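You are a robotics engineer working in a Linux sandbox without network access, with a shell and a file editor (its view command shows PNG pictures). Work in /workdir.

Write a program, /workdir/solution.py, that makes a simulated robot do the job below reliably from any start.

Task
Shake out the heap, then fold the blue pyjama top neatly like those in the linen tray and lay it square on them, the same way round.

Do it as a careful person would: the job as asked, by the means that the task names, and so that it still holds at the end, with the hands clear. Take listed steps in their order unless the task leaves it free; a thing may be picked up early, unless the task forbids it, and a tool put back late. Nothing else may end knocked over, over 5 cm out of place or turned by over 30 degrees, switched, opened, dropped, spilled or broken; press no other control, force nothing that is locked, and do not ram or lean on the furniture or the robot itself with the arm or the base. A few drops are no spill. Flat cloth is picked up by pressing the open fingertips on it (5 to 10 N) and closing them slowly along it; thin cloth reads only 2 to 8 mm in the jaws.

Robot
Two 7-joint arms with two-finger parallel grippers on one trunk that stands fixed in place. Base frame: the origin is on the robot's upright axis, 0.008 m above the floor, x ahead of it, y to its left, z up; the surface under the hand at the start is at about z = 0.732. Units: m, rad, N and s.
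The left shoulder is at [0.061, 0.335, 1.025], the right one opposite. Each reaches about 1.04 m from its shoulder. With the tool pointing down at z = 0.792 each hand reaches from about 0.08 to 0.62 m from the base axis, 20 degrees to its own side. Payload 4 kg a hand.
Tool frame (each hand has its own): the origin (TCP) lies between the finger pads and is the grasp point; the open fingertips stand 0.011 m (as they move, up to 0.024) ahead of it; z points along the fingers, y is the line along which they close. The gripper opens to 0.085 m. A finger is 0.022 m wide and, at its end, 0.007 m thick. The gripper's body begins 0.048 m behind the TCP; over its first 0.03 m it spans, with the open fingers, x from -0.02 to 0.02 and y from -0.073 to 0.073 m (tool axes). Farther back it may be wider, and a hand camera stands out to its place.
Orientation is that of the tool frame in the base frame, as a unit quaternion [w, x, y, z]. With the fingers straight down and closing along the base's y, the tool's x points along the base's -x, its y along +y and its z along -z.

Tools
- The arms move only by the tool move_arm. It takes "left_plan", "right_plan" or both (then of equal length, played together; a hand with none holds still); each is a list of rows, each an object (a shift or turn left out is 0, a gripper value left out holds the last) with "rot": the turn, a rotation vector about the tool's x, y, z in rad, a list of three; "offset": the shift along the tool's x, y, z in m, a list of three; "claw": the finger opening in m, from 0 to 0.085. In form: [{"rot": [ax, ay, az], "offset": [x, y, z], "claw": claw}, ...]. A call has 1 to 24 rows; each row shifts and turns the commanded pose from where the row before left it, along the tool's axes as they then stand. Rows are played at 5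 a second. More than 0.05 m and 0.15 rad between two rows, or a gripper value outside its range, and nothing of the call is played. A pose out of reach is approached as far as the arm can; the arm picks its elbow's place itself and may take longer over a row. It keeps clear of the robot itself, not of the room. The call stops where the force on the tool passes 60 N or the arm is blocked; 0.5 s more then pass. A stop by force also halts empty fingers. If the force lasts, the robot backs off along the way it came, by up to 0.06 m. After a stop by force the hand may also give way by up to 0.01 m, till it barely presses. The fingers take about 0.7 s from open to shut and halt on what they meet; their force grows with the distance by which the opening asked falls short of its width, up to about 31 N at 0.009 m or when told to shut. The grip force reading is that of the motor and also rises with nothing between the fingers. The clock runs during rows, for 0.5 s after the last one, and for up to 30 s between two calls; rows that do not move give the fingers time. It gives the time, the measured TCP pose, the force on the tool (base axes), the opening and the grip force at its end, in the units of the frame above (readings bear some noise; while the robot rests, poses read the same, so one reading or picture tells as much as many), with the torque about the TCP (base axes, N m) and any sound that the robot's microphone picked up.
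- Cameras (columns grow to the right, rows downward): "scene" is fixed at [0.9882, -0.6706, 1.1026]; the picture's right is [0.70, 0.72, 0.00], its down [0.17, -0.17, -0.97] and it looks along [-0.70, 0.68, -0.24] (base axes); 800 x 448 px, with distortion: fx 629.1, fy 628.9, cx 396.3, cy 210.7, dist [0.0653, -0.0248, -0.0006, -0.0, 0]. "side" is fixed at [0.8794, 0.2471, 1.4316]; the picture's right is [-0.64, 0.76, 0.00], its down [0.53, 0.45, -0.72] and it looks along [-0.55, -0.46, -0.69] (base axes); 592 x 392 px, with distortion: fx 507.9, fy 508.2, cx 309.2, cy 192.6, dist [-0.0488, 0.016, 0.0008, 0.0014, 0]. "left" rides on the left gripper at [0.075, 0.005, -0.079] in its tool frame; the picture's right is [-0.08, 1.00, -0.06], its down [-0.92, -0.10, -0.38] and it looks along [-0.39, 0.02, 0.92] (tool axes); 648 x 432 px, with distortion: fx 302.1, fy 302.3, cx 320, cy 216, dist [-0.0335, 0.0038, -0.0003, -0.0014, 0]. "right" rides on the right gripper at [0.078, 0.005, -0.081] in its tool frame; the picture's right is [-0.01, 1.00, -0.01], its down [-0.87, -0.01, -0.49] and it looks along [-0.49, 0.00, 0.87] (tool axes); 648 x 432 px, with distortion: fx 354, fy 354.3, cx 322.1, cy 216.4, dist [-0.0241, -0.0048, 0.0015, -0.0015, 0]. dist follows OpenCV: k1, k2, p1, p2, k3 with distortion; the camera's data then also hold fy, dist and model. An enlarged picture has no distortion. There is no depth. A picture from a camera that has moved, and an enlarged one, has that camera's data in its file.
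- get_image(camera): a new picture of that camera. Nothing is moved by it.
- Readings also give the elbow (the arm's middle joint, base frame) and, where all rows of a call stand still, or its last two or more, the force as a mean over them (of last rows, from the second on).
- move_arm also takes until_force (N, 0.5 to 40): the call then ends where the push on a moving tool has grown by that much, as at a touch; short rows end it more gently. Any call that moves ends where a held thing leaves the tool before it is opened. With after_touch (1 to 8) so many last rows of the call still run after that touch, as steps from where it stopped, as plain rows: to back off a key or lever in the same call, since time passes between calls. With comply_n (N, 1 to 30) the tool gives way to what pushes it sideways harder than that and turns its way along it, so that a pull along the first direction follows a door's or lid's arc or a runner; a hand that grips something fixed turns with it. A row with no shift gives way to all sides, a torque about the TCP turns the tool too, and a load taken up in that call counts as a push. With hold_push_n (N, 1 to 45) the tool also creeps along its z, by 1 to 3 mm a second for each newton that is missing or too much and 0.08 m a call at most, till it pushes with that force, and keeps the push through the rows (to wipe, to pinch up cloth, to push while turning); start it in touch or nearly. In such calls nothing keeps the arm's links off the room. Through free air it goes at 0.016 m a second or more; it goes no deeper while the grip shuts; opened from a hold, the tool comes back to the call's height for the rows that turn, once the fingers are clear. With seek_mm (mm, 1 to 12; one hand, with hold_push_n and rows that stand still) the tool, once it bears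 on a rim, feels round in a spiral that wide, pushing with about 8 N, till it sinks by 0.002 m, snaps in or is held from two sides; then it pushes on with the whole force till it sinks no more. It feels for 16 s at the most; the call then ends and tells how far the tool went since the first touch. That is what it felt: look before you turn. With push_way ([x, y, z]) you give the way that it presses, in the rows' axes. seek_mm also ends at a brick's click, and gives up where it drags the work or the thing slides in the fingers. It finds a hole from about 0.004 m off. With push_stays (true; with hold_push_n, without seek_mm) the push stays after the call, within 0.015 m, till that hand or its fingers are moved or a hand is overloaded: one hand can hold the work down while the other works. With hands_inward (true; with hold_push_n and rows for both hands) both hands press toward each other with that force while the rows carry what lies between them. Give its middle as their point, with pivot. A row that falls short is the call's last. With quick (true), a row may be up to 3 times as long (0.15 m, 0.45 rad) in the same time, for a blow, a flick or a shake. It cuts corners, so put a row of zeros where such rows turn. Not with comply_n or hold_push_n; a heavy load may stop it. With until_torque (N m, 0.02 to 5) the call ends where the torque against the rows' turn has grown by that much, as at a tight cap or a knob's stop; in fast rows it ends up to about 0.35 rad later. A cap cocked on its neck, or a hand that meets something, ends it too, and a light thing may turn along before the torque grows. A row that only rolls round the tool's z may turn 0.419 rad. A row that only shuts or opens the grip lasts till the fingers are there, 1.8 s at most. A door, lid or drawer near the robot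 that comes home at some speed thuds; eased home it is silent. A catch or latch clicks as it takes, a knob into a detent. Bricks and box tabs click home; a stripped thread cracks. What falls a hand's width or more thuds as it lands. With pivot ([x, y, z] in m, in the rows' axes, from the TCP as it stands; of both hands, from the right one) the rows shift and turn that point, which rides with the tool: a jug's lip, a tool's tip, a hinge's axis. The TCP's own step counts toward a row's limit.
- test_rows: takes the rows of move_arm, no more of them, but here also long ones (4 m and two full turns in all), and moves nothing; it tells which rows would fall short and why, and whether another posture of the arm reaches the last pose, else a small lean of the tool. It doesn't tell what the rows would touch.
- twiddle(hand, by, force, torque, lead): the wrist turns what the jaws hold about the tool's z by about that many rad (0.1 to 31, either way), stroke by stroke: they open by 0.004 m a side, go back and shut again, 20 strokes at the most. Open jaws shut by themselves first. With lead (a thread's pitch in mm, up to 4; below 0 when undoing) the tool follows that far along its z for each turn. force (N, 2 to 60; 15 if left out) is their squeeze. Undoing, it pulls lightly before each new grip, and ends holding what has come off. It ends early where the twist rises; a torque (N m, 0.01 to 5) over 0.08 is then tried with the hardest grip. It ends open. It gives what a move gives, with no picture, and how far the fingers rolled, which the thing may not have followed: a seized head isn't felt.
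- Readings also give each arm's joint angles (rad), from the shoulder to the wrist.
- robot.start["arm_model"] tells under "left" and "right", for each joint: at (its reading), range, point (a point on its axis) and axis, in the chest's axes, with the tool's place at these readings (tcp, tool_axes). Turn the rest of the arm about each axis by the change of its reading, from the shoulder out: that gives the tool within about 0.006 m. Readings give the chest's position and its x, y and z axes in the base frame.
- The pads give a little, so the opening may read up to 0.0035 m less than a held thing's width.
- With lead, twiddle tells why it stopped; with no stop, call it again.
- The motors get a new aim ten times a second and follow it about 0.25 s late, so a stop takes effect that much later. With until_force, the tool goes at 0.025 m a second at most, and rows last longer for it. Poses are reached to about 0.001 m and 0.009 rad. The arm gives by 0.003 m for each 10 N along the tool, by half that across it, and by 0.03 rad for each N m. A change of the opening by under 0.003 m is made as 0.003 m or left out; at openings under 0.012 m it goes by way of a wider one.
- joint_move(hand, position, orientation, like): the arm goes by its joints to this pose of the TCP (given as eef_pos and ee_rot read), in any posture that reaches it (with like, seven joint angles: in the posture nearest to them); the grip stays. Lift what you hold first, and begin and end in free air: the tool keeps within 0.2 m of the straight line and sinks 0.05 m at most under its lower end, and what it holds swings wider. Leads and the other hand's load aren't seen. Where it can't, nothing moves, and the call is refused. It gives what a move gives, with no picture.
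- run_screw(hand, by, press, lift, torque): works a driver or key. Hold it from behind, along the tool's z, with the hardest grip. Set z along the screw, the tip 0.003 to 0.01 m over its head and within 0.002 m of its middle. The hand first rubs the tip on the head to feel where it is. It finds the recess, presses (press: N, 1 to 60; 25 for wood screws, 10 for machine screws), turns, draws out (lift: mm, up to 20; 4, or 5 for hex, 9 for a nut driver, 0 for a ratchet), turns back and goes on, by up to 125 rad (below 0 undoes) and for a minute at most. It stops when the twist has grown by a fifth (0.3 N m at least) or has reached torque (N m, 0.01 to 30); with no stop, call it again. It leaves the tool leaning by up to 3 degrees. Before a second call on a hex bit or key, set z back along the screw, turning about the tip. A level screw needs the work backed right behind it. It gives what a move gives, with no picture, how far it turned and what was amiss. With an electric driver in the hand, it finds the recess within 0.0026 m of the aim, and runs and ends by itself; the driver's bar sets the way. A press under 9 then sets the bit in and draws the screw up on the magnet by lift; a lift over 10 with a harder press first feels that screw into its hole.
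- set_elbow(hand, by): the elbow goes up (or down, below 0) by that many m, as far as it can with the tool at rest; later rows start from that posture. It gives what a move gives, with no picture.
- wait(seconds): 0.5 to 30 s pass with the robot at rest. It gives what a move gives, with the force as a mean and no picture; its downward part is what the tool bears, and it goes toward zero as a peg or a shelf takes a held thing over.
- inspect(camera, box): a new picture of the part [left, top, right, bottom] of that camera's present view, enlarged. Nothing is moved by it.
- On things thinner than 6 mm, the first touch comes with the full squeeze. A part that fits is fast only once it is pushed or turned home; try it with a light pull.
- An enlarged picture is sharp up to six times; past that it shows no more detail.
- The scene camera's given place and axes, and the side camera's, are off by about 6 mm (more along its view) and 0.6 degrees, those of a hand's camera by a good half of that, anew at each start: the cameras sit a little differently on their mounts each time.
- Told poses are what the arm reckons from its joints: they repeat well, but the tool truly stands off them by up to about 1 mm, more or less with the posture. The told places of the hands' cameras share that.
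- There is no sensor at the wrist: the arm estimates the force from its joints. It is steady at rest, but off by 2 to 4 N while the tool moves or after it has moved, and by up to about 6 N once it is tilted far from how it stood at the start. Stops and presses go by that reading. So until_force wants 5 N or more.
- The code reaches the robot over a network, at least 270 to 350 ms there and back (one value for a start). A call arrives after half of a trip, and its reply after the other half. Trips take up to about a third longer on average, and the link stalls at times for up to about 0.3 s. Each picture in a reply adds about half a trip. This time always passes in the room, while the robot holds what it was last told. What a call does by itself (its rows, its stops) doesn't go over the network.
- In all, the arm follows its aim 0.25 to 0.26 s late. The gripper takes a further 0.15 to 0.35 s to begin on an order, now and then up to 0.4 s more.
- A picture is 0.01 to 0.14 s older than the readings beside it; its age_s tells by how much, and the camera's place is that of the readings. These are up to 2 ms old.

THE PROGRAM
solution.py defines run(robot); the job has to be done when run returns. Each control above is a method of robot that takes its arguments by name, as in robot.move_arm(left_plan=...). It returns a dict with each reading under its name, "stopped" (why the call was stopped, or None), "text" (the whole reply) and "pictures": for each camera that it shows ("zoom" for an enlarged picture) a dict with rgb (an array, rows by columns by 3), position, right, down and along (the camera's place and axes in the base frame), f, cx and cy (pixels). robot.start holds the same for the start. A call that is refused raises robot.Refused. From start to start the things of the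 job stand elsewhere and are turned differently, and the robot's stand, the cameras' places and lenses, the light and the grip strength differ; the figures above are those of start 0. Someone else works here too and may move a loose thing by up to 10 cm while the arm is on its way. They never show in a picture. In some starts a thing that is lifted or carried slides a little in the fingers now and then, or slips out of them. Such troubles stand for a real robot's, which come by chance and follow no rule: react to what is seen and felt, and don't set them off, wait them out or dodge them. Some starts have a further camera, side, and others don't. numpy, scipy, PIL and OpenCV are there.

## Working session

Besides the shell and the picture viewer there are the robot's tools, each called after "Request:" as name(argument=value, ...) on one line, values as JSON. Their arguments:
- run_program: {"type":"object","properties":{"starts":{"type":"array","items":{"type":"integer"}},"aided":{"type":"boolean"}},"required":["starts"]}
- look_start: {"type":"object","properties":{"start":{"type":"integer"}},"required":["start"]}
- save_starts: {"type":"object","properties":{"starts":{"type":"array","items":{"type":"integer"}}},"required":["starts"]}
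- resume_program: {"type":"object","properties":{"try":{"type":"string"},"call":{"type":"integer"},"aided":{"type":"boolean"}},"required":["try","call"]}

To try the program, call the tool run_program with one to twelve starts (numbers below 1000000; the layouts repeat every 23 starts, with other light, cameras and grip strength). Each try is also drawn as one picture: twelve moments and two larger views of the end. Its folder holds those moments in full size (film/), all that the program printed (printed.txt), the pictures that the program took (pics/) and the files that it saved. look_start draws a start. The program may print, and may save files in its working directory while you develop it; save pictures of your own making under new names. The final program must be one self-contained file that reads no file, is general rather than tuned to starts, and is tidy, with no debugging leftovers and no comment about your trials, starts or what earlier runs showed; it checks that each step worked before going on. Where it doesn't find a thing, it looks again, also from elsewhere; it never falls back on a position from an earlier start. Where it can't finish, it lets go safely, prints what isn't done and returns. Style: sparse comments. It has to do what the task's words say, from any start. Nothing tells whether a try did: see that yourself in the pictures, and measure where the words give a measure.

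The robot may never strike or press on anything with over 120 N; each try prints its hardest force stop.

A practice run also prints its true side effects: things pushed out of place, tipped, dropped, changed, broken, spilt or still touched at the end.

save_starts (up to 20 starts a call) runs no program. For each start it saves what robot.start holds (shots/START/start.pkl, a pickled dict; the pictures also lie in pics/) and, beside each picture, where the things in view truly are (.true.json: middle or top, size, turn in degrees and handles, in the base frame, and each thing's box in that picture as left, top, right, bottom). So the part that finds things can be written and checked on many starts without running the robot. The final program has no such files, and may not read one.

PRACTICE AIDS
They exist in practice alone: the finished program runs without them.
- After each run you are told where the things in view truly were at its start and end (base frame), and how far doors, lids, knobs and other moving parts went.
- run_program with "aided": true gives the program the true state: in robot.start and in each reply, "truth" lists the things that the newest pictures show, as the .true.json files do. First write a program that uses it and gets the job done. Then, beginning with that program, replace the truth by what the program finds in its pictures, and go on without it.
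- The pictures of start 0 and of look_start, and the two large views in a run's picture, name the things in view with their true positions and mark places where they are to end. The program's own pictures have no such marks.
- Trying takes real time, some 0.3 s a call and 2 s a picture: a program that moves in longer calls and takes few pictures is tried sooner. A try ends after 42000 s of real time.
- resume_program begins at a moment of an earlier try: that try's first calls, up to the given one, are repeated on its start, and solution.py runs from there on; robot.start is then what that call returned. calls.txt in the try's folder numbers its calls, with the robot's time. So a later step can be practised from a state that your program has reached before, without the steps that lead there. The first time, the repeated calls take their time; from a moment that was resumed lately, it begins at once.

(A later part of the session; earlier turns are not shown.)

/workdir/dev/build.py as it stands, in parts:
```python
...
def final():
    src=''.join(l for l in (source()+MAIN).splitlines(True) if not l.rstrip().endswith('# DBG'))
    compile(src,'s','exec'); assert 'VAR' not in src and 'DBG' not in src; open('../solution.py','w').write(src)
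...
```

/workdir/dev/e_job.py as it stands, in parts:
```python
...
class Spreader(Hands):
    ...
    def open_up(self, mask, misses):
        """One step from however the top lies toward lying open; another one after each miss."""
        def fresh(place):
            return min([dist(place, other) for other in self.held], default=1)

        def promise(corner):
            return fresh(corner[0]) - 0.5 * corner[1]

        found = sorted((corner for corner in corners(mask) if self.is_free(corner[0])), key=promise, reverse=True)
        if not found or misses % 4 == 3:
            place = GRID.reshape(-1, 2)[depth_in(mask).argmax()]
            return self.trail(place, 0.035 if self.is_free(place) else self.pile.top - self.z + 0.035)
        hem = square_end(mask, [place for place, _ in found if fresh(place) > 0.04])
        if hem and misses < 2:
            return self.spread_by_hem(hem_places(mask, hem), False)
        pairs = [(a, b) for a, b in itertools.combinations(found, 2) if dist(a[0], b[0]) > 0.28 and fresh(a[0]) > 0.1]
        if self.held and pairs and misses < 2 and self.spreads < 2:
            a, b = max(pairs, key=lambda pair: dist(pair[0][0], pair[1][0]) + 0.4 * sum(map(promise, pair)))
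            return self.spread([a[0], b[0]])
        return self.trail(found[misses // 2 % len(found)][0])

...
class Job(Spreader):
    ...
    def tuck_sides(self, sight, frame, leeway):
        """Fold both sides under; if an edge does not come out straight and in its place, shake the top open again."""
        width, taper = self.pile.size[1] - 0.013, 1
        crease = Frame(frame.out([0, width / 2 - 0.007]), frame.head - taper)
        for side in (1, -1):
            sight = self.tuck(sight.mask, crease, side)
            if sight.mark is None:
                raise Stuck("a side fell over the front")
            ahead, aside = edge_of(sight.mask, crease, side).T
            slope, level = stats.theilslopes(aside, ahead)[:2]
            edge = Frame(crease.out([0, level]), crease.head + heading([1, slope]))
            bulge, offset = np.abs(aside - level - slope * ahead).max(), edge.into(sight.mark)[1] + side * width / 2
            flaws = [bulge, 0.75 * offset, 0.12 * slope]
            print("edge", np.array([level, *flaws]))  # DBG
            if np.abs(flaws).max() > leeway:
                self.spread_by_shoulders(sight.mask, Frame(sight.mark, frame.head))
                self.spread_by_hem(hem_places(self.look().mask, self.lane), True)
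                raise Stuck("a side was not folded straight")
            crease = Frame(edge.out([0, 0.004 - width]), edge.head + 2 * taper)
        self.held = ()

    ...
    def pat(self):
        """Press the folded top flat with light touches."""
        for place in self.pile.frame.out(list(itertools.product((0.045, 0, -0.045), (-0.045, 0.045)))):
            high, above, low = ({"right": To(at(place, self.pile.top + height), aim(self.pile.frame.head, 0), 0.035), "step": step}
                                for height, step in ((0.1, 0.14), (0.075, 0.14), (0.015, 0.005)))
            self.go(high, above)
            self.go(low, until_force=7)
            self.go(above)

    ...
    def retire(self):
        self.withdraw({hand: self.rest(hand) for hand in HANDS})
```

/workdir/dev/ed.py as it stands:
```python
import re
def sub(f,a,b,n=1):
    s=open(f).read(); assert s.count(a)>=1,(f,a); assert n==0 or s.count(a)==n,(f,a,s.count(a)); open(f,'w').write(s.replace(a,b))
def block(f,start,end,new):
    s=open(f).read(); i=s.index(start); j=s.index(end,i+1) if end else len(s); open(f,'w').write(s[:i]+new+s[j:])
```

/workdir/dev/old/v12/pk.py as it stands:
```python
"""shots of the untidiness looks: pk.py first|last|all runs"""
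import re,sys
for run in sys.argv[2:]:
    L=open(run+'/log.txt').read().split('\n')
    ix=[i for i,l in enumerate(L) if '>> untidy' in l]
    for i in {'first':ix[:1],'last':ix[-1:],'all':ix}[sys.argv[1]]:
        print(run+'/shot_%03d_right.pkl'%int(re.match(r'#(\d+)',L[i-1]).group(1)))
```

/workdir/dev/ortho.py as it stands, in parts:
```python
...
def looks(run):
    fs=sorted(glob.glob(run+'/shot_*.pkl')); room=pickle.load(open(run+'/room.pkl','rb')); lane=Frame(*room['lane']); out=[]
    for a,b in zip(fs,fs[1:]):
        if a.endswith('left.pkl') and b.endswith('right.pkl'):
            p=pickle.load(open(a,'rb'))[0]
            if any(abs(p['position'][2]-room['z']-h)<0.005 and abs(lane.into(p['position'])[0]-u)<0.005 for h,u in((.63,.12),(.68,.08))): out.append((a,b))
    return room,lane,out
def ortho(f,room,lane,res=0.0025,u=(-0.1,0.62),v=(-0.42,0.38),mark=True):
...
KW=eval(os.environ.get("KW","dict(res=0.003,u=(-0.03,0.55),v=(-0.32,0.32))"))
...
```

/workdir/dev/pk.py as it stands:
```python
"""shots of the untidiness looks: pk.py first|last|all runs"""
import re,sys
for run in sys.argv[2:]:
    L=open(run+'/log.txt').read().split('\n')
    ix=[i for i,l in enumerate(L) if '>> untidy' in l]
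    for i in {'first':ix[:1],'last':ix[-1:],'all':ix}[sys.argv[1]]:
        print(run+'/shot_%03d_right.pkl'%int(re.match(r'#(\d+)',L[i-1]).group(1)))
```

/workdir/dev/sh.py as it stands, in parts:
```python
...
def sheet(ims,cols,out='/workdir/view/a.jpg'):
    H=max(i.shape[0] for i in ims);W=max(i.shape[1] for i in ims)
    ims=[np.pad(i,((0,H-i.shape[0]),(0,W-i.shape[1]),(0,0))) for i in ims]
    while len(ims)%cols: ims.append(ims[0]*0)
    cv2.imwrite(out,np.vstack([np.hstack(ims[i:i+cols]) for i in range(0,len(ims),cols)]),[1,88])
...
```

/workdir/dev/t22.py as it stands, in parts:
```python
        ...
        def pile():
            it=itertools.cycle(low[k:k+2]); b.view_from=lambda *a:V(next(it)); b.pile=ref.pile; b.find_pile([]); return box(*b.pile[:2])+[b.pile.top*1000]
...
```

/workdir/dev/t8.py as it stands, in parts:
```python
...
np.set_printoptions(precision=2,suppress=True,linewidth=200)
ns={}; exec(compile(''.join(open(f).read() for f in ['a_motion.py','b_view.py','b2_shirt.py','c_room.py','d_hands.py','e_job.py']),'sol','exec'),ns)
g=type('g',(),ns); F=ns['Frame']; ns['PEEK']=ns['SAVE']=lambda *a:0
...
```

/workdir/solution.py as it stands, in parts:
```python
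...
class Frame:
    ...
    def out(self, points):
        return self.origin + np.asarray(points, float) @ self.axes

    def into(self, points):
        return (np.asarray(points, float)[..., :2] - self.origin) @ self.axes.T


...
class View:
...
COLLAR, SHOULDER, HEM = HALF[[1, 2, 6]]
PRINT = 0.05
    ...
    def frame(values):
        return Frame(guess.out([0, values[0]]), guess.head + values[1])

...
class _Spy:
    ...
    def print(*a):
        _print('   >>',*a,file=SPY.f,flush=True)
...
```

```bash
cd /workdir/dev; for d in ../runs/037_start*; do echo "== $(basename $d | cut -c10-) "; grep -e untidy -e Trying -e 'Not done' -e '>> edge' -e BARRED -e '>> strip' $d/log.txt | cut -c7-130; done; python3 meas.py $(python3 pk.py all ../runs/037_start*)
```

```text
== 46 
edge [ 0.004  0.003 -0.002 -0.003]
edge [ 0.006  0.01  -0.006  0.001]
strip [0.441 0.174] -3.75 0.9391158853014415 0.04310000000000003 0.0480004550935319
untidy [ 0.456 -0.18   0.127  0.417  0.584  0.236  0.321 -0.155 -0.127  0.239  0.326  0.252]
== 48 
edge [ 0.003  0.002  0.007 -0.001]
edge [ 0.007  0.008 -0.002  0.004]
strip [0.444 0.173] 0.75 0.9146301682215003 0.042300000000000004 0.049635264640397025
untidy [ 0.346  0.314  0.521  0.555  0.868  0.87  -0.022  0.086  0.251  0.608  0.69   0.353]
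Trying again: the top does not lie neatly on the pile
Trying again: the top slipped from the fingers
Trying again: the top could not be spread out flat
Not done: the top does not lie neatly folded on the pile
== 49 
BARRED the wall or the tub 7
edge [ 0.013  0.004 -0.004  0.001]
edge [ 0.009  0.004 -0.014  0.002]
Trying again: a side was not folded straight
edge [0.008 0.005 0.003 0.002]
edge [ 0.007  0.009 -0.002  0.002]
strip [0.444 0.174] -0.25 0.9021241653076268 0.042300000000000004 0.046557859542918245
untidy [ 0.457 -0.249  0.238  0.613  0.695  0.364 -0.254  0.474  0.439  0.185  1.476  0.236]
Trying again: the top does not lie neatly on the pile
Not done: the top does not lie neatly folded on the pile
== 51 
edge [ 0.004  0.003 -0.001 -0.002]
edge [ 0.003  0.005 -0.003 -0.002]
strip [0.44  0.166] 0.0 0.9326396495071175 0.043200000000000016 0.042662412139963135
BARRED the other arm 2
BARRED the other arm 1
Trying again: a move is barred by the other arm
edge [0.009 0.008 0.002 0.   ]
edge [ 0.007  0.011 -0.005  0.   ]
strip [0.438 0.175] 3.0 0.8894704266314493 0.04289999999999994 0.04260263817998666
BARRED the other arm 2
BARRED the other arm 1
Trying again: a move is barred by the other arm
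Not done: the top does not lie neatly folded on the pile
== 52 
edge [ 0.004  0.002  0.002 -0.   ]
edge [-0.001  0.004  0.     0.002]
strip [0.451 0.172] 0.0 0.9362967444253928 0.04259999999999997 0.04863404815918859
BARRED the other arm 1
Trying again: a move is barred by the other arm
edge [ 0.005  0.003 -0.001  0.001]
edge [-0.002  0.005 -0.001  0.002]
strip [0.444 0.175] -1.5 0.927174038840972 0.04279999999999995 0.04996559241904375
BARRED the other arm 1
Trying again: a move is barred by the other arm
Not done: the top does not lie neatly folded on the pile
== 55 
edge [0.007 0.01  0.002 0.   ]
edge [ 0.014  0.004 -0.008  0.001]
strip [0.439 0.171] -4.25 0.8893992906875332 0.04249999999999998 0.0471272490247574
untidy [ 0.371 -0.102 -0.164  0.177  0.207  0.075  0.182 -0.25  -0.126  0.552  0.284  0.172]
== 57 
BARRED the wall or the tub 7
edge [0.011 0.006 0.003 0.001]
edge [-0.005  0.015  0.002  0.001]
Trying again: a side was not folded straight
edge [0.003 0.013 0.002 0.003]
edge [0.002 0.003 0.002 0.001]
strip [0.434 0.175] -3.5 0.9183501277506563 0.04299999999999993 0.04068459591159734
untidy [ 0.338 -0.008  0.282  0.12   0.62   0.112  0.057  0.019  0.48   0.579  0.39   0.311]
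== 58 
BARRED the wall or the tub 7
edge [0.004 0.005 0.003 0.001]
edge [ 0.006  0.004 -0.005  0.005]
strip [0.43  0.175] -2.5 0.8941315529250917 0.04279999999999995 0.0381543765656579
untidy [ 0.435 -0.217 -0.209 -0.488  0.226 -0.705  0.108 -0.11  -0.369  0.086  0.181  0.12 ]
== 60 
edge [-0.     0.003  0.005 -0.002]
edge [ 0.008  0.003 -0.003  0.003]
strip [0.433 0.172] -3.0 0.911493265318793 0.04310000000000003 0.04094154180064147
untidy [ 0.221 -0.244  0.257 -0.286  0.478 -0.531  0.168  0.038  0.174  0.119  0.061  0.06 ]
== 61 
edge [0.002 0.002 0.002 0.001]
edge [-0.002  0.005 -0.006  0.012]
strip [0.437 0.17 ] 9.0 0.9367588107572995 0.04280000000000006 0.03836858952192057
untidy [ 0.36  -0.348 -0.115 -0.275  0.245 -0.623  0.171 -0.264 -0.555  0.126  0.035  0.142]
== 63 
edge [ 0.002  0.007  0.004 -0.002]
edge [ 0.008  0.013 -0.007  0.004]
strip [0.437 0.179] -3.0 0.8990887089469991 0.04160000000000008 0.04236875542110774
untidy [ 0.44   0.512 -0.124  0.638  0.315  1.151 -0.085 -0.183 -0.121  1.221  0.649  0.115]
Trying again: the top does not lie neatly on the pile
Trying again: the fingers caught no cloth
Trying again: the fingers caught no cloth
Trying again: the way to the top is barred by the other arm
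Not done: the top does not lie neatly folded on the pile
== 77 
edge [0.012 0.01  0.005 0.006]
edge [-0.012  0.018  0.001 -0.011]
Trying again: a side was not folded straight
edge [-0.003  0.01   0.012 -0.006]
edge [-0.011  0.007  0.009 -0.003]
strip [0.441 0.182] -7.0 0.8639284015311886 0.04269999999999996 0.04486675017822106
untidy [ 0.297 -0.269  0.325  0.604  0.622  0.335 -0.035  0.735  0.346  0.492  0.791  0.199]
46_146     gre dsize [ 4. -1.] turn -3 fill 0.95 far,near,l,r [  6.   5. -11.  16.] w 182 188 190 192 neck [110. -11.] hem [70. 42.] [ 62. -25.] thick 31 0.28
48_175     gre dsize [10. 17.] turn -2 fill 0.89 far,near,l,r [ 1. 17. 13.  8.] w 182 189 204 207 neck [105.   1.] hem [63. 33.] [  6. -73.] thick 34 0.3
49_191     gre dsize [4. 3.] turn 0 fill 0.87 far,near,l,r [ 5.  6. -6. 14.] w 169 182 197 170 neck [106.  -5.] hem [85. 44.] [ 65. -45.] thick 35 0.26
55_136     gre dsize [-5. -3.] turn 3 fill 0.91 far,near,l,r [ 12. -10.   2.  -0.] w 161 178 180 190 neck [107.  -3.] hem [84. 48.] [ 73. -21.] thick 35 0.27
57_231     gre dsize [7. 0.] turn 0 fill 0.91 far,near,l,r [5. 9. 1. 2.] w 171 177 186 193 neck [109.   6.] hem [67.  7.] [ 66. -43.] thick 33 0.28
58_182     gre dsize [ -3. -20.] turn 0 fill 0.94 far,near,l,r [  7.  -5.  -3. -15.] w 168 165 171 172 neck [108.  -0.] hem [67. 21.] [58. -5.] thick 35 0.26
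60_181     gre dsize [  5. -15.] turn 1 fill 0.94 far,near,l,r [  2.   9.  -1. -12.] w 169 172 175 176 neck [102.   8.] hem [58. 18.] [57. -1.] thick 34 0.27
61_145     gre dsize [  1. -14.] turn 0 fill 0.95 far,near,l,r [ 10.  -5.  -2. -10.] w 168 171 176 178 neck [113.  -7.] hem [58. 18.] [ 54. -10.] thick 38 0.27
63_153     gre dsize [ 1. 25.] turn 0 fill 0.88 far,near,l,r [13. -5. 18. 11.] w 182 189 201 216 neck [111.  -2.] hem [74. 29.] [ 50. -84.] thick 37 0.29
77_313     gre dsize [ 7. -4.] turn -3 fill 0.92 far,near,l,r [-3. 14. -9. 15.] w 171 175 188 188 neck [104.   1.] hem [55. 26.] [ 50. -65.] thick 41 0.27
```

View /workdir/view/a.jpg

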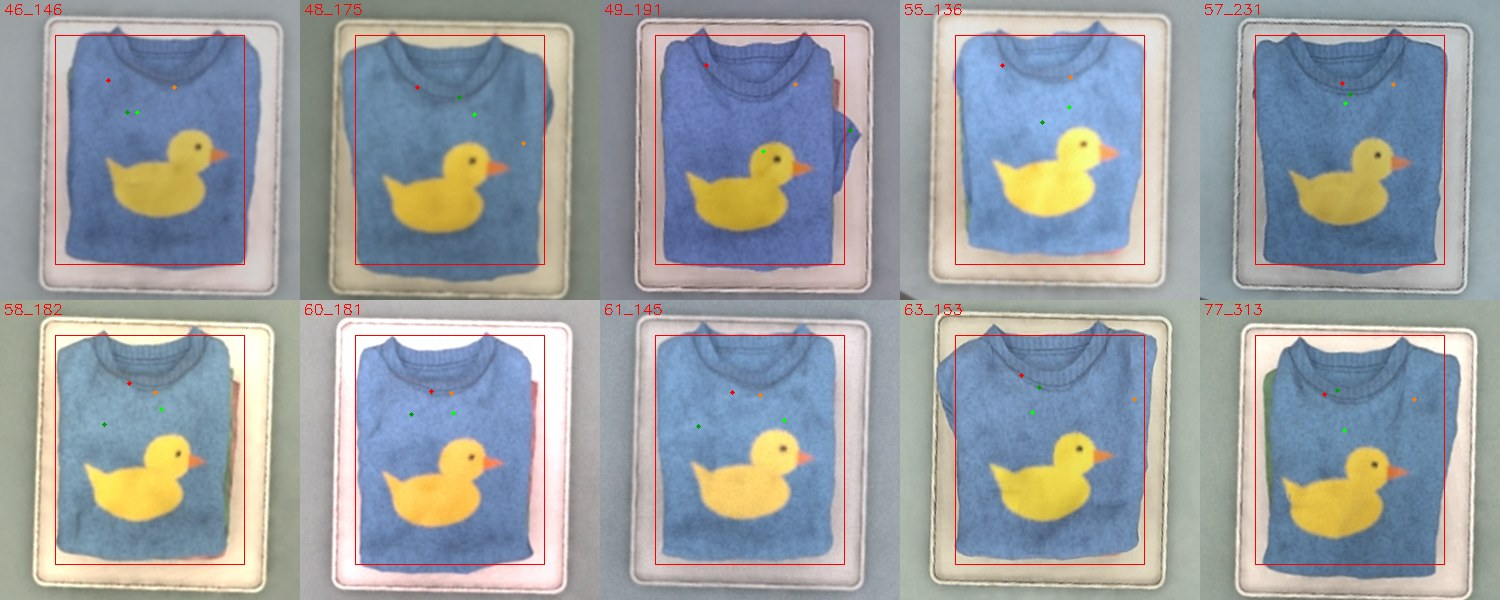

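```bash
cd /workdir/dev; cat acts.py | head -30; cat seq.py | head -20; for s in 48 63; do echo == $s; grep -n -e '>>' ../runs/037_start$s/log.txt | sed -n '/untidy/,$p' | grep -v -e tray -e tub | cut -c1-90; done
```

```text
from ortho import *
for run in sys.argv[1:]:
    if not os.path.exists(run+'/room.pkl'): continue
    room,lane,L=looks(run); T={int(m.group(1)):l for l in open(run+'/log.txt') for m in [re.match(r'#(\d+) ',l)] if m}
    num=lambda f:int(f.split('shot_')[1][:3]); out=[]
    P=lambda l:[np.array(x.split(),float) for x in re.findall(r'[LR] \[([^\]]*)\]',l)]
    for (a,_),(b,_) in zip(L,L[1:]):
        ls=[T[n] for n in range(num(a),num(b))]; o=load(a)[1].get('blue pyjama top'); o2=load(b)[1].get('blue pyjama top')
        k=[l for l in ls if 'hold_push' in l]
        if not k or not o or not o2: out.append('?'); continue
        pts=np.array(o['own_corners']+[o['neck']])[:,:2]
        def name(p):
            d=np.linalg.norm(pts-p[:2],axis=1); return 'hHCcn'[d.argmin()] if d.min()<.055 else '-'
        s=''.join(name(p) for p in P(k[0])); u=[l for l in ls if 'until_force=5' in l]
        if u: s+='%.0f'%(100*dist(*P(u[0])))
        elif len(s)==2: s='['+s+']'
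        out.append(s+'>%.0f'%(100*o2['lies_open']))
    print(run.split('/')[-1],*out)
import os
os.environ.setdefault('KW',"dict(res=0.0036,u=(-0.03,0.55),v=(-0.3,0.3))")
from ortho import *
ims=[]
for s in sys.argv[1:]:
    room,lane,L=looks(f'../runs/{s}')
    ims+=[ortho(a,room,lane,**KW) for a,b in L][1:]
sheet(ims,11)
== 48
198:   >> untidy [ 0.346  0.314  0.521  0.555  0.868  0.87  -0.022  0.086  0.251  0.608  0
201:   >> Trying again: the top does not lie neatly on the pile
216:   >> fit [0.026 0.657 0.027]
255:   >> fit [0.059 0.744 0.074]
268:   >> fit [0.043 0.823 0.045]
283:   >> Trying again: the top slipped from the fingers
369:   >> fit [0.02  0.936 0.023]
376:   >> print share 0.0 1.0 -60.79265626698542
379:   >> Trying again: the top could not be spread out flat
381:   >> Not done: the top does not lie neatly folded on the pile
== 63
177:   >> untidy [ 0.44   0.512 -0.124  0.638  0.315  1.151 -0.085 -0.183 -0.121  1.221  0
180:   >> Trying again: the top does not lie neatly on the pile
195:   >> fit [0.032 0.644 0.025]
198:   >> Trying again: the fingers caught no cloth
203:   >> fit [0.032 0.648 0.044]
206:   >> Trying again: the fingers caught no cloth
211:   >> fit [0.031 0.644 0.047]
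261:   >> fit [0.009 0.946 0.013]
273:   >> fit [0.009 0.969 0.012]
283:   >> fit [0.008 0.988 0.014]
284:   >> rumple [-0.011 -0.002 -0.015 -0.008]
285:   >> Trying again: the way to the top is barred by the other arm
287:   >> Not done: the top does not lie neatly folded on the pile
```

```bash
cd /workdir/dev; python3 acts.py ../runs/037_start*; sed -n '195,216p;278,286p' ../runs/037_start63/log.txt | cut -c1-260; python3 seq.py 037_start48 037_start63
```

```text
037_start46 H>36 c-42>72 [cC]>66 [hH]>88 [--]>86 [--]>67 [--]>47
037_start48 C>38 Ch39>38 H>37 Hc44>61 Cc47>65 [Hh]>87 [hH]>89 [--]>87 [--]>67 [--]>46 [--]>29 c>30 hn44>51 Hn40>38 h>41 hn44>52 Hn38>51 ->25 ->30 C-33>40 Cc39>40 h>39 -c39>63 -c43>62 C>29 Cc43>79
037_start49 C>31 Cc43>64 [Hh]>87 [hH]>92 [--]>86 [--]>66 [-n]>43 [-n]>57 [hH]>88 [--]>89 [--]>66 [--]>46
037_start51 C>37 cC47>78 [hH]>87 [--]>89 [--]>66 [--]>45 [--]>27 ->29 c>33 cC45>73 [hH]>83 [c-]>88 [--]>66 [--]>46
037_start52 n>32 Hn41>80 [hH]>91 [--]>87 [--]>66 [--]>46 [--]>26 c>30 h>40 hC47>71 [cC]>69 [hH]>85 [--]>86 [--]>66 [--]>47
037_start55 C>32 cC46>74 [hH]>89 [--]>89 [--]>66 [--]>44
037_start57 h>35 Ch40>48 nc31>31 C>38 Ch47>58 Cc46>65 [Hh]>89 [hH]>89 [-C]>89 [--]>67 [--]>47 [--]>60 [hH]>87 [--]>87 [--]>68 [--]>48
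037_start58 c>35 C-40>54 hn42>68 H>43 Hc47>69 [Cc]>70 [Hh]>88 [hH]>91 [--]>89 [--]>67 [--]>46
037_start60 ->20 n>31 -c39>36 CH34>84 c>34 cH43>61 cC46>66 [hH]>86 [--]>85 [--]>64 [--]>46
037_start61 C>40 Cc43>67 [Hh]>92 [hH]>95 [--]>91 [--]>68 [--]>47
037_start63 C>36 cC40>64 [hH]>85 [--]>88 [hH]>90 [--]>89 [--]>66 [--]>48 [--]>29 ->29 c>29 ->36 hn42>55 hC46>41 H>34 Hn38>79 [hH]>85 [-C]>85
037_start77 c>33 Hc43>63 Cc44>67 [Hh]>89 [hH]>90 [--]>87 [--]>68 [-c]>47 [--]>68 [hH]>77 n>30 nH34>68 [cH]>58 C>37 hC47>62 h-47>54 H>37 Hc47>70 C-45>63 [Hh]>89 [hH]>88 [c-]>87 [--]>65 [--]>47
   >> fit [0.032 0.644 0.025]
#168 [4915s] t=462.0 move_arm left_plan=10 right_plan=10 quick=True | L [0.527 0.285 1.235] F[-1.5  1.1  0.7] w84.8 ey0.33 q[ 0.5  0.   0.3  1.4  0.1  1.2 -0.1] | R [ 0.658 -0.511  0.835] F[-0.7  1.1  2. ] w49.9 ey-0.38 q[-0.1  0.9  0.3  1.3 -0.3  0.9  0.2]
#169 [4943s] t=465.3 move_arm right_plan=7 hold_push_n=8 push_way=[-0.12312825300933283, -0.000826605902125427, 0.9923904221784653] | R [ 0.658 -0.51   0.823] F[0.4 1.2 1.4] w0.0 ey-0.38 q[-0.1  0.9  0.3  1.3 -0.3  0.9  0.2]
   >> Trying again: the fingers caught no cloth
#170 [4977s] t=467.8 move_arm left_plan=4 right_plan=4 | L [0.507 0.284 1.299] F[-0.5  1.5 -0.2] w35.1 ey0.33 q[ 0.5  0.   0.3  1.2  0.1  1.5 -0.1] | R [ 0.654 -0.509  0.893] F[-1.1  1.4 -0.8] w34.8 ey-0.37 q[-0.1  0.8  0.3  1.2 -0.3  1.1  0.2]
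#171 [4979s] t=470.2 move_arm left_plan=5 right_plan=5 quick=True | L [0.471 0.192 1.303] F[-0.5  1.9  0. ] w85.3 ey0.33 q[ 0.6  0.   0.1  1.1  0.2  1.5 -0.4] | R [ 0.466 -0.086  1.284] F[-0.6  1.8  0.8] w85.3 ey-0.30 q[ 0.8  0.1  0.1  1.1  0.4  1.5 -0.7]
#172 [4980s] t=None get_image camera=left
#173 [4981s] t=None get_image camera=right
   >> fit [0.032 0.648 0.044]
#174 [4986s] t=474.8 move_arm left_plan=10 right_plan=10 quick=True | L [0.528 0.285 1.234] F[-0.1  1.2 -1.5] w85.3 ey0.33 q[ 0.4  0.   0.3  1.4  0.1  1.2 -0.1] | R [ 0.66  -0.509  0.836] F[0.2 1.2 1.4] w50.4 ey-0.38 q[-0.1  0.9  0.3  1.3 -0.3  0.9  0.2]
#175 [5021s] t=477.9 move_arm right_plan=7 hold_push_n=8 push_way=[-0.1208715559610081, 0.0009925876118652276, 0.9926676592532858] | R [ 0.66  -0.51   0.824] F[-0.8  2.3  2.5] w0.0 ey-0.38 q[-0.1  0.9  0.3  1.3 -0.3  0.9  0.2]
   >> Trying again: the fingers caught no cloth
#176 [5058s] t=480.4 move_arm left_plan=4 right_plan=4 | L [0.508 0.285 1.298] F[-0.6  0.3 -0.6] w35.1 ey0.33 q[ 0.4  0.   0.3  1.2  0.1  1.5 -0.1] | R [ 0.655 -0.508  0.893] F[-0.3  0.4 -0.4] w34.8 ey-0.37 q[-0.1  0.8  0.3  1.2 -0.3  1.1  0.2]
#177 [5060s] t=482.8 move_arm left_plan=5 right_plan=5 quick=True | L [0.47  0.192 1.303] F[-0.2  1.3 -0.7] w85.3 ey0.33 q[ 0.6  0.   0.1  1.2  0.2  1.5 -0.4] | R [ 0.465 -0.086  1.284] F[-1.1  0.   0.1] w85.3 ey-0.30 q[ 0.8  0.1  0.1  1.1  0.4  1.5 -0.7]
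#178 [5061s] t=None get_image camera=left
#179 [5062s] t=None get_image camera=right
   >> fit [0.031 0.644 0.047]
#180 [5066s] t=487.6 move_arm left_plan=10 right_plan=10 quick=True | L [0.528 0.284 1.235] F[-0.7  1.3  0.6] w85.3 ey0.33 q[ 0.4  0.   0.3  1.4  0.1  1.2 -0.1] | R [ 0.658 -0.511  0.835] F[-1.1  1.1  0.8] w50.4 ey-0.38 q[-0.1  0.9  0.3  1.3 -0.3  0.9  0.2]
#181 [5234s] t=493.1 move_arm right_plan=7 hold_push_n=8 push_way=[-0.12336008654871185, -0.0024356857965298117, 0.9923589856898536] | R [ 0.659 -0.511  0.811] F[-3.1  2.5  7.4] w4.7 ey-0.38 q[-0.1  0.9  0.3  1.3 -0.3  0.9  0.2]
#182 [5411s] t=499.5 move_arm right_plan=21 quick=True | R [0.763 0.146 1.316] F[-1.9 -1.   2.2] w3.9 ey-0.18 q[ 0.7  0.6  0.2  0.7 -0.3  0.6 -0.7]
#183 [5518s] t=503.7 move_arm right_plan=16 | R [ 0.495 -0.157  0.779] F[-0.2  0.9  0.9] w3.9 ey-0.22 q[ 0.5  0.7  0.1  2.  -0.2  0.3 -0.4]
#184 [5562s] t=505.8 move_arm right_plan=4 | R [ 0.488 -0.159  0.848] F[-0.1  0.3 -0.8] w34.8 ey-0.24 q[ 0.5  0.5  0.2  1.9 -0.2  0.5 -0.5]
#241 [8033s] t=692.0 move_arm left_plan=21 right_plan=21 | L [0.799 0.168 0.802] F[-0.7  1.3 -0.8] w4.7 ey0.21 q[ 0.3  1.1  0.4  0.8 -0.4  1.   0.1] | R [ 0.784 -0.077  0.802] F[-0.7  0.  -0.7] w5.2 ey-0.22 q[ 0.3  1.2 -0.1  0.7  0.1  1.   0.1]
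#242 [8053s] t=694.3 move_arm left_plan=4 right_plan=4 | L [0.789 0.17  0.871] F[-1.   1.1 -0.4] w34.8 ey0.22 q[ 0.3  1.   0.4  0.8 -0.4  1.1  0.1] | R [ 0.774 -0.08   0.872] F[-0.7 -0.2  1.8] w34.8 ey-0.22 q[ 0.3  1.1 -0.1  0.7  0.1  1.1  0.1]
#243 [8055s] t=697.4 move_arm left_plan=4 right_plan=4 quick=True | L [0.469 0.191 1.299] F[-1.6  1.4 -0.6] w85.3 ey0.33 q[ 1.  -0.   0.5  1.2  0.2  1.5 -0.4] | R [ 0.467 -0.085  1.284] F[-0.9 -0.5  1.6] w85.3 ey-0.30 q[ 0.8  0.1  0.   1.1  0.4  1.5 -0.7]
#244 [8056s] t=None get_image camera=left
#245 [8057s] t=None get_image camera=right
   >> fit [0.008 0.988 0.014]
   >> rumple [-0.011 -0.002 -0.015 -0.008]
   >> Trying again: the way to the top is barred by the other arm
#246 [8059s] t=702.2 move_arm left_plan=4 right_plan=4 | L [0.449 0.192 1.366] F[-1.   2.  -0.2] w35.6 ey0.32 q[ 0.9  0.   0.5  0.9  0.2  1.7 -0.4] | R [ 0.445 -0.085  1.349] F[-1.1  0.  -0.2] w35.1 ey-0.29 q[ 0.8  0.1  0.   0.9  0.4  1.7 -0.7]
```

View /workdir/view/a.jpg

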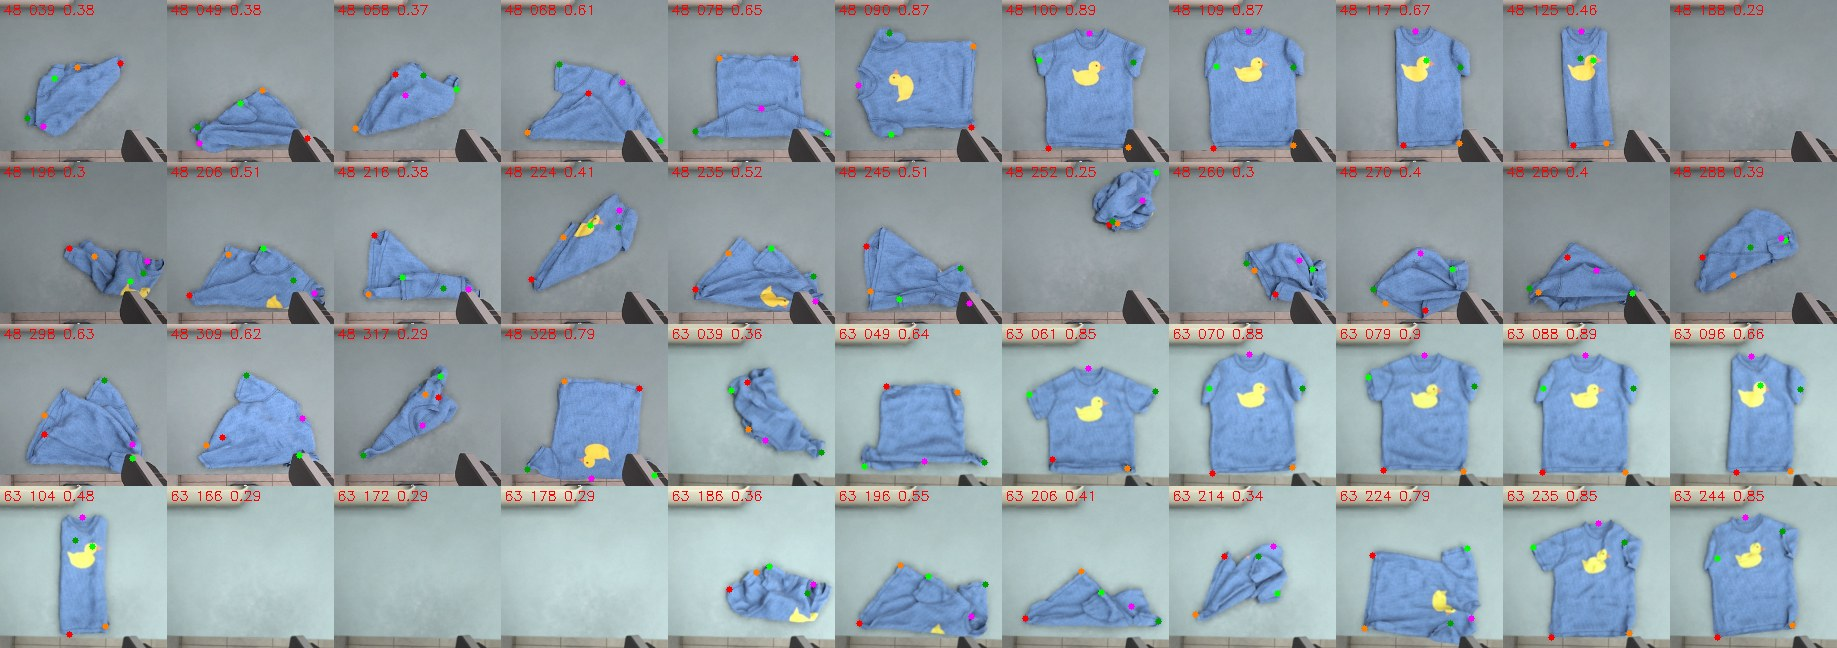

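```bash
cd /workdir/dev; cat > t28.py <<'E'
"""flat, first tuck, strip for each stack"""
import os
os.environ.setdefault('KW',"dict(res=0.0022,u=(-0.01,0.49),v=(-0.2,0.2))")
from ortho import *
rows=[[],[],[]]
for run in sys.argv[1:]:
    room,lane,L=looks(run); T=open(run+'/log.txt').read().split('\n')
    n=[int(re.match(r'#(\d+)',T[i-1]).group(1)) for i,l in enumerate(T) if '>> strip' in l][0]
    L=[a for a,b in L if int(a.split('shot_')[1][:3])<n][-3:]
    for r,a in zip(rows,L): r.append(ortho(a,room,lane,**KW))
sheet(sum(rows,[]),len(rows[0]))
E
python3 t28.py ../runs/037_start{46,48,49,55,57,63,77,58,60,61}
```

```text
(no output)
```

View /workdir/view/a.jpg

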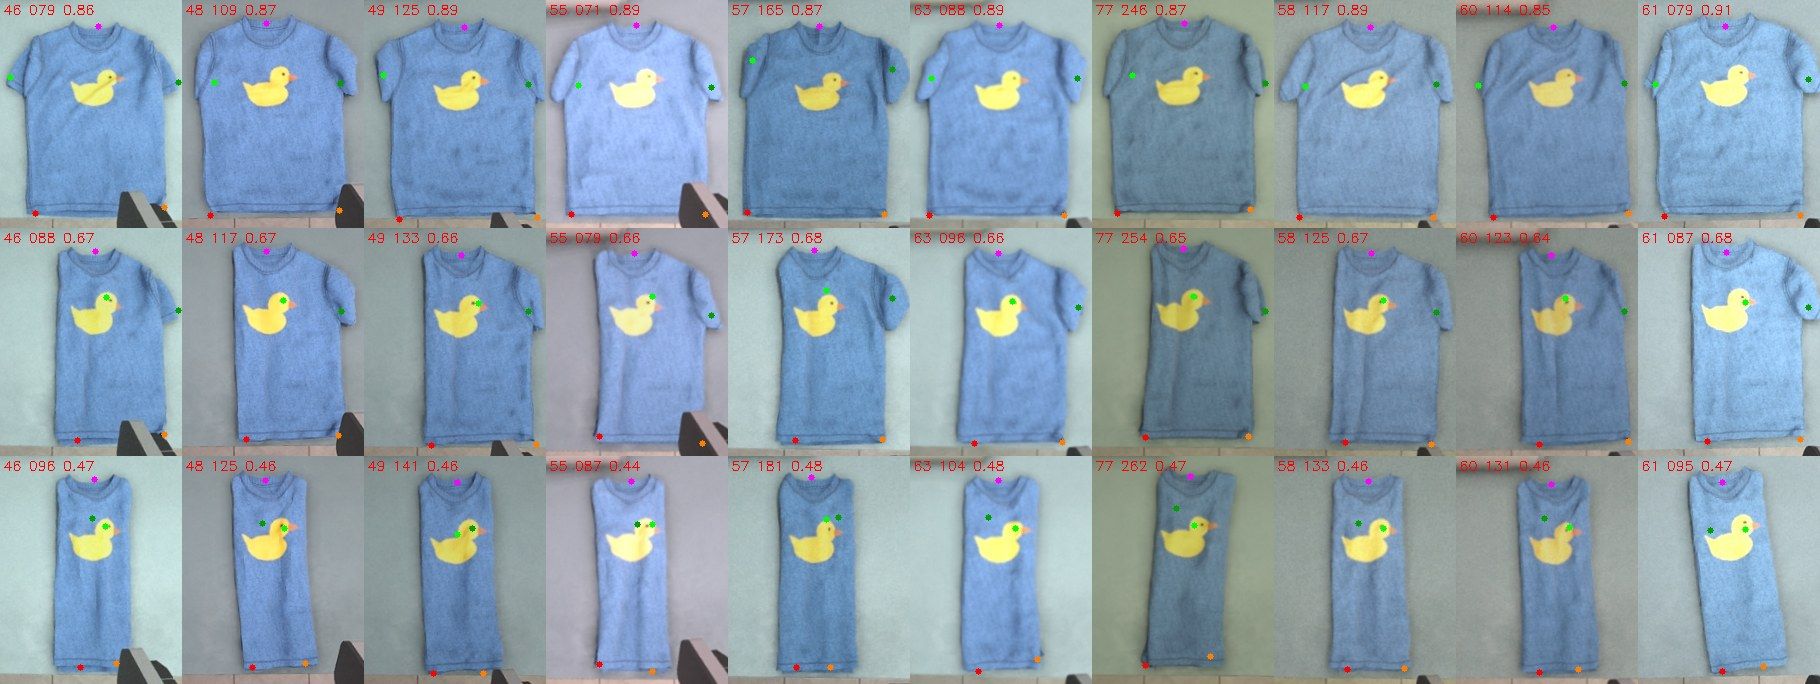

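```bash
cd /workdir/dev; python3 - <<'E'
from ed import *
sub('e_job.py','''light touches."""
''','''light touches."""
        self.retire()
''')
sub('e_job.py','self.pile.top - self.z + 0.035)','self.pile.top - self.z + 0.024)')
sub('e_job.py','self.pile.size[1] - 0.013, 1','self.pile.size[1] - 0.012, 1')
E
python3 t8.py tphbs; python3 -c "from build import *; final()"; wc ../solution.py; python3 -m pyflakes ../solution.py 2>&1 | head; awk 'length>135' ../solution.py; grep -n '#' ../solution.py; grep -n 'print(' ../solution.py; ls ../runs/037_start46/pics | tail -12; cat ../runs/037_start46/pics/$(ls ../runs/037_start46/pics | grep json | grep -v true | tail -1); tail -5 ../runs/037_start46/calls.txt | cut -c1-200
```

```text
8 [0.49 0.01]
9 [0.47 0.  ]
   BARRED the wall or the tub 7
10 [0.5  0.09]
11 [0.49 0.  ]
12 [0.5  0.02]
13 [0.5 0.1]
14 [0.47 0.01]
15 [0.51 0.06]
   BARRED the wall or the tub 7
16 [0.5  0.04]
17 [0.48 0.02]
   BARRED the wall or the tub 7
18 [0.5  0.01]
19 [0.5  0.04]
 1228  7275 61896 ../solution.py
python3.13: No module named pyflakes
        places = [points[np.linalg.norm(frame.into(points) - (SHOULDER - [PRINT, 0]) * [1, side], axis=1).argmin()] for side in (1, -1)]
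31:# The last two come from measuring a thing of which a picture shows too little.
366:# The left half of a flat top, neck to hem, from its middle: toward the collar, and to the left.
1159:        # Hanging slack between splayed hands, the sides stay tucked in.
580:    def pile_print(self, view):
601:            found = self.pile_print(view)
608:                found = self.pile_print(view)
615:                sights.append((view, self.pile_print(view)))
1077:                print("Trying again:", error)
1211:                print("Trying again: the top does not lie neatly on the pile")
1214:                print("Trying again:", error)
1228:            print("Not done:", error)
187_right.json
187_right.png
193_right.json
193_right.png
195_left.json
195_left.png
198_left.json
198_left.png
206_left.json
206_left.png
208_left.json
208_left.png
{"position": [0.6909, 0.2767, 1.284], "right": [0.0982, -0.9952, -0.0092], "down": [-0.9854, -0.096, -0.1404], "along": [0.1388, 0.0229, -0.9901], "f": 339.2, "cx": 338.4, "cy": 223.8, "fy": 338.4, "dist": [0.0302, -0.011, -0.0008, -0.0014, 0], "model": "radial", "age_s": 0.017}168 435.5 s move_arm
169 435.8 s get_image
170 438.0 s move_arm
171 438.3 s get_image
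172 439.9 s move_arm
```

```bash
cd /workdir/dev; python3 - <<'E'
from ed import *
sub('e_job.py','''        places = [points[np.linalg.norm(frame.into(points) - (SHOULDER - [PRINT, 0]) * [1, side], axis=1).argmin()] for side in (1, -1)]
''','''        shoulders = frame.out((SHOULDER - [PRINT, 0]) * [[1, 1], [1, -1]])
        places = points[spatial.distance.cdist(shoulders, points).argmin(axis=1)]
''')
from build import *
final()
import ast,re
s=open('../solution.py').read()
for n in ast.walk(ast.parse(s)):
    names=[n.name] if isinstance(n,(ast.FunctionDef,ast.ClassDef)) else [n.id] if isinstance(n,ast.Name) and isinstance(n.ctx,ast.Store) else [a.asname or a.name for a in n.names] if isinstance(n,(ast.Import,ast.ImportFrom)) else []
    for k in names:
        if len(re.findall(r'\b'+k+r'\b',s))<2: print('unused',k)
E
python3 t8.py s; cp ../solution.py old/final1.py
```

```text
unused run
```

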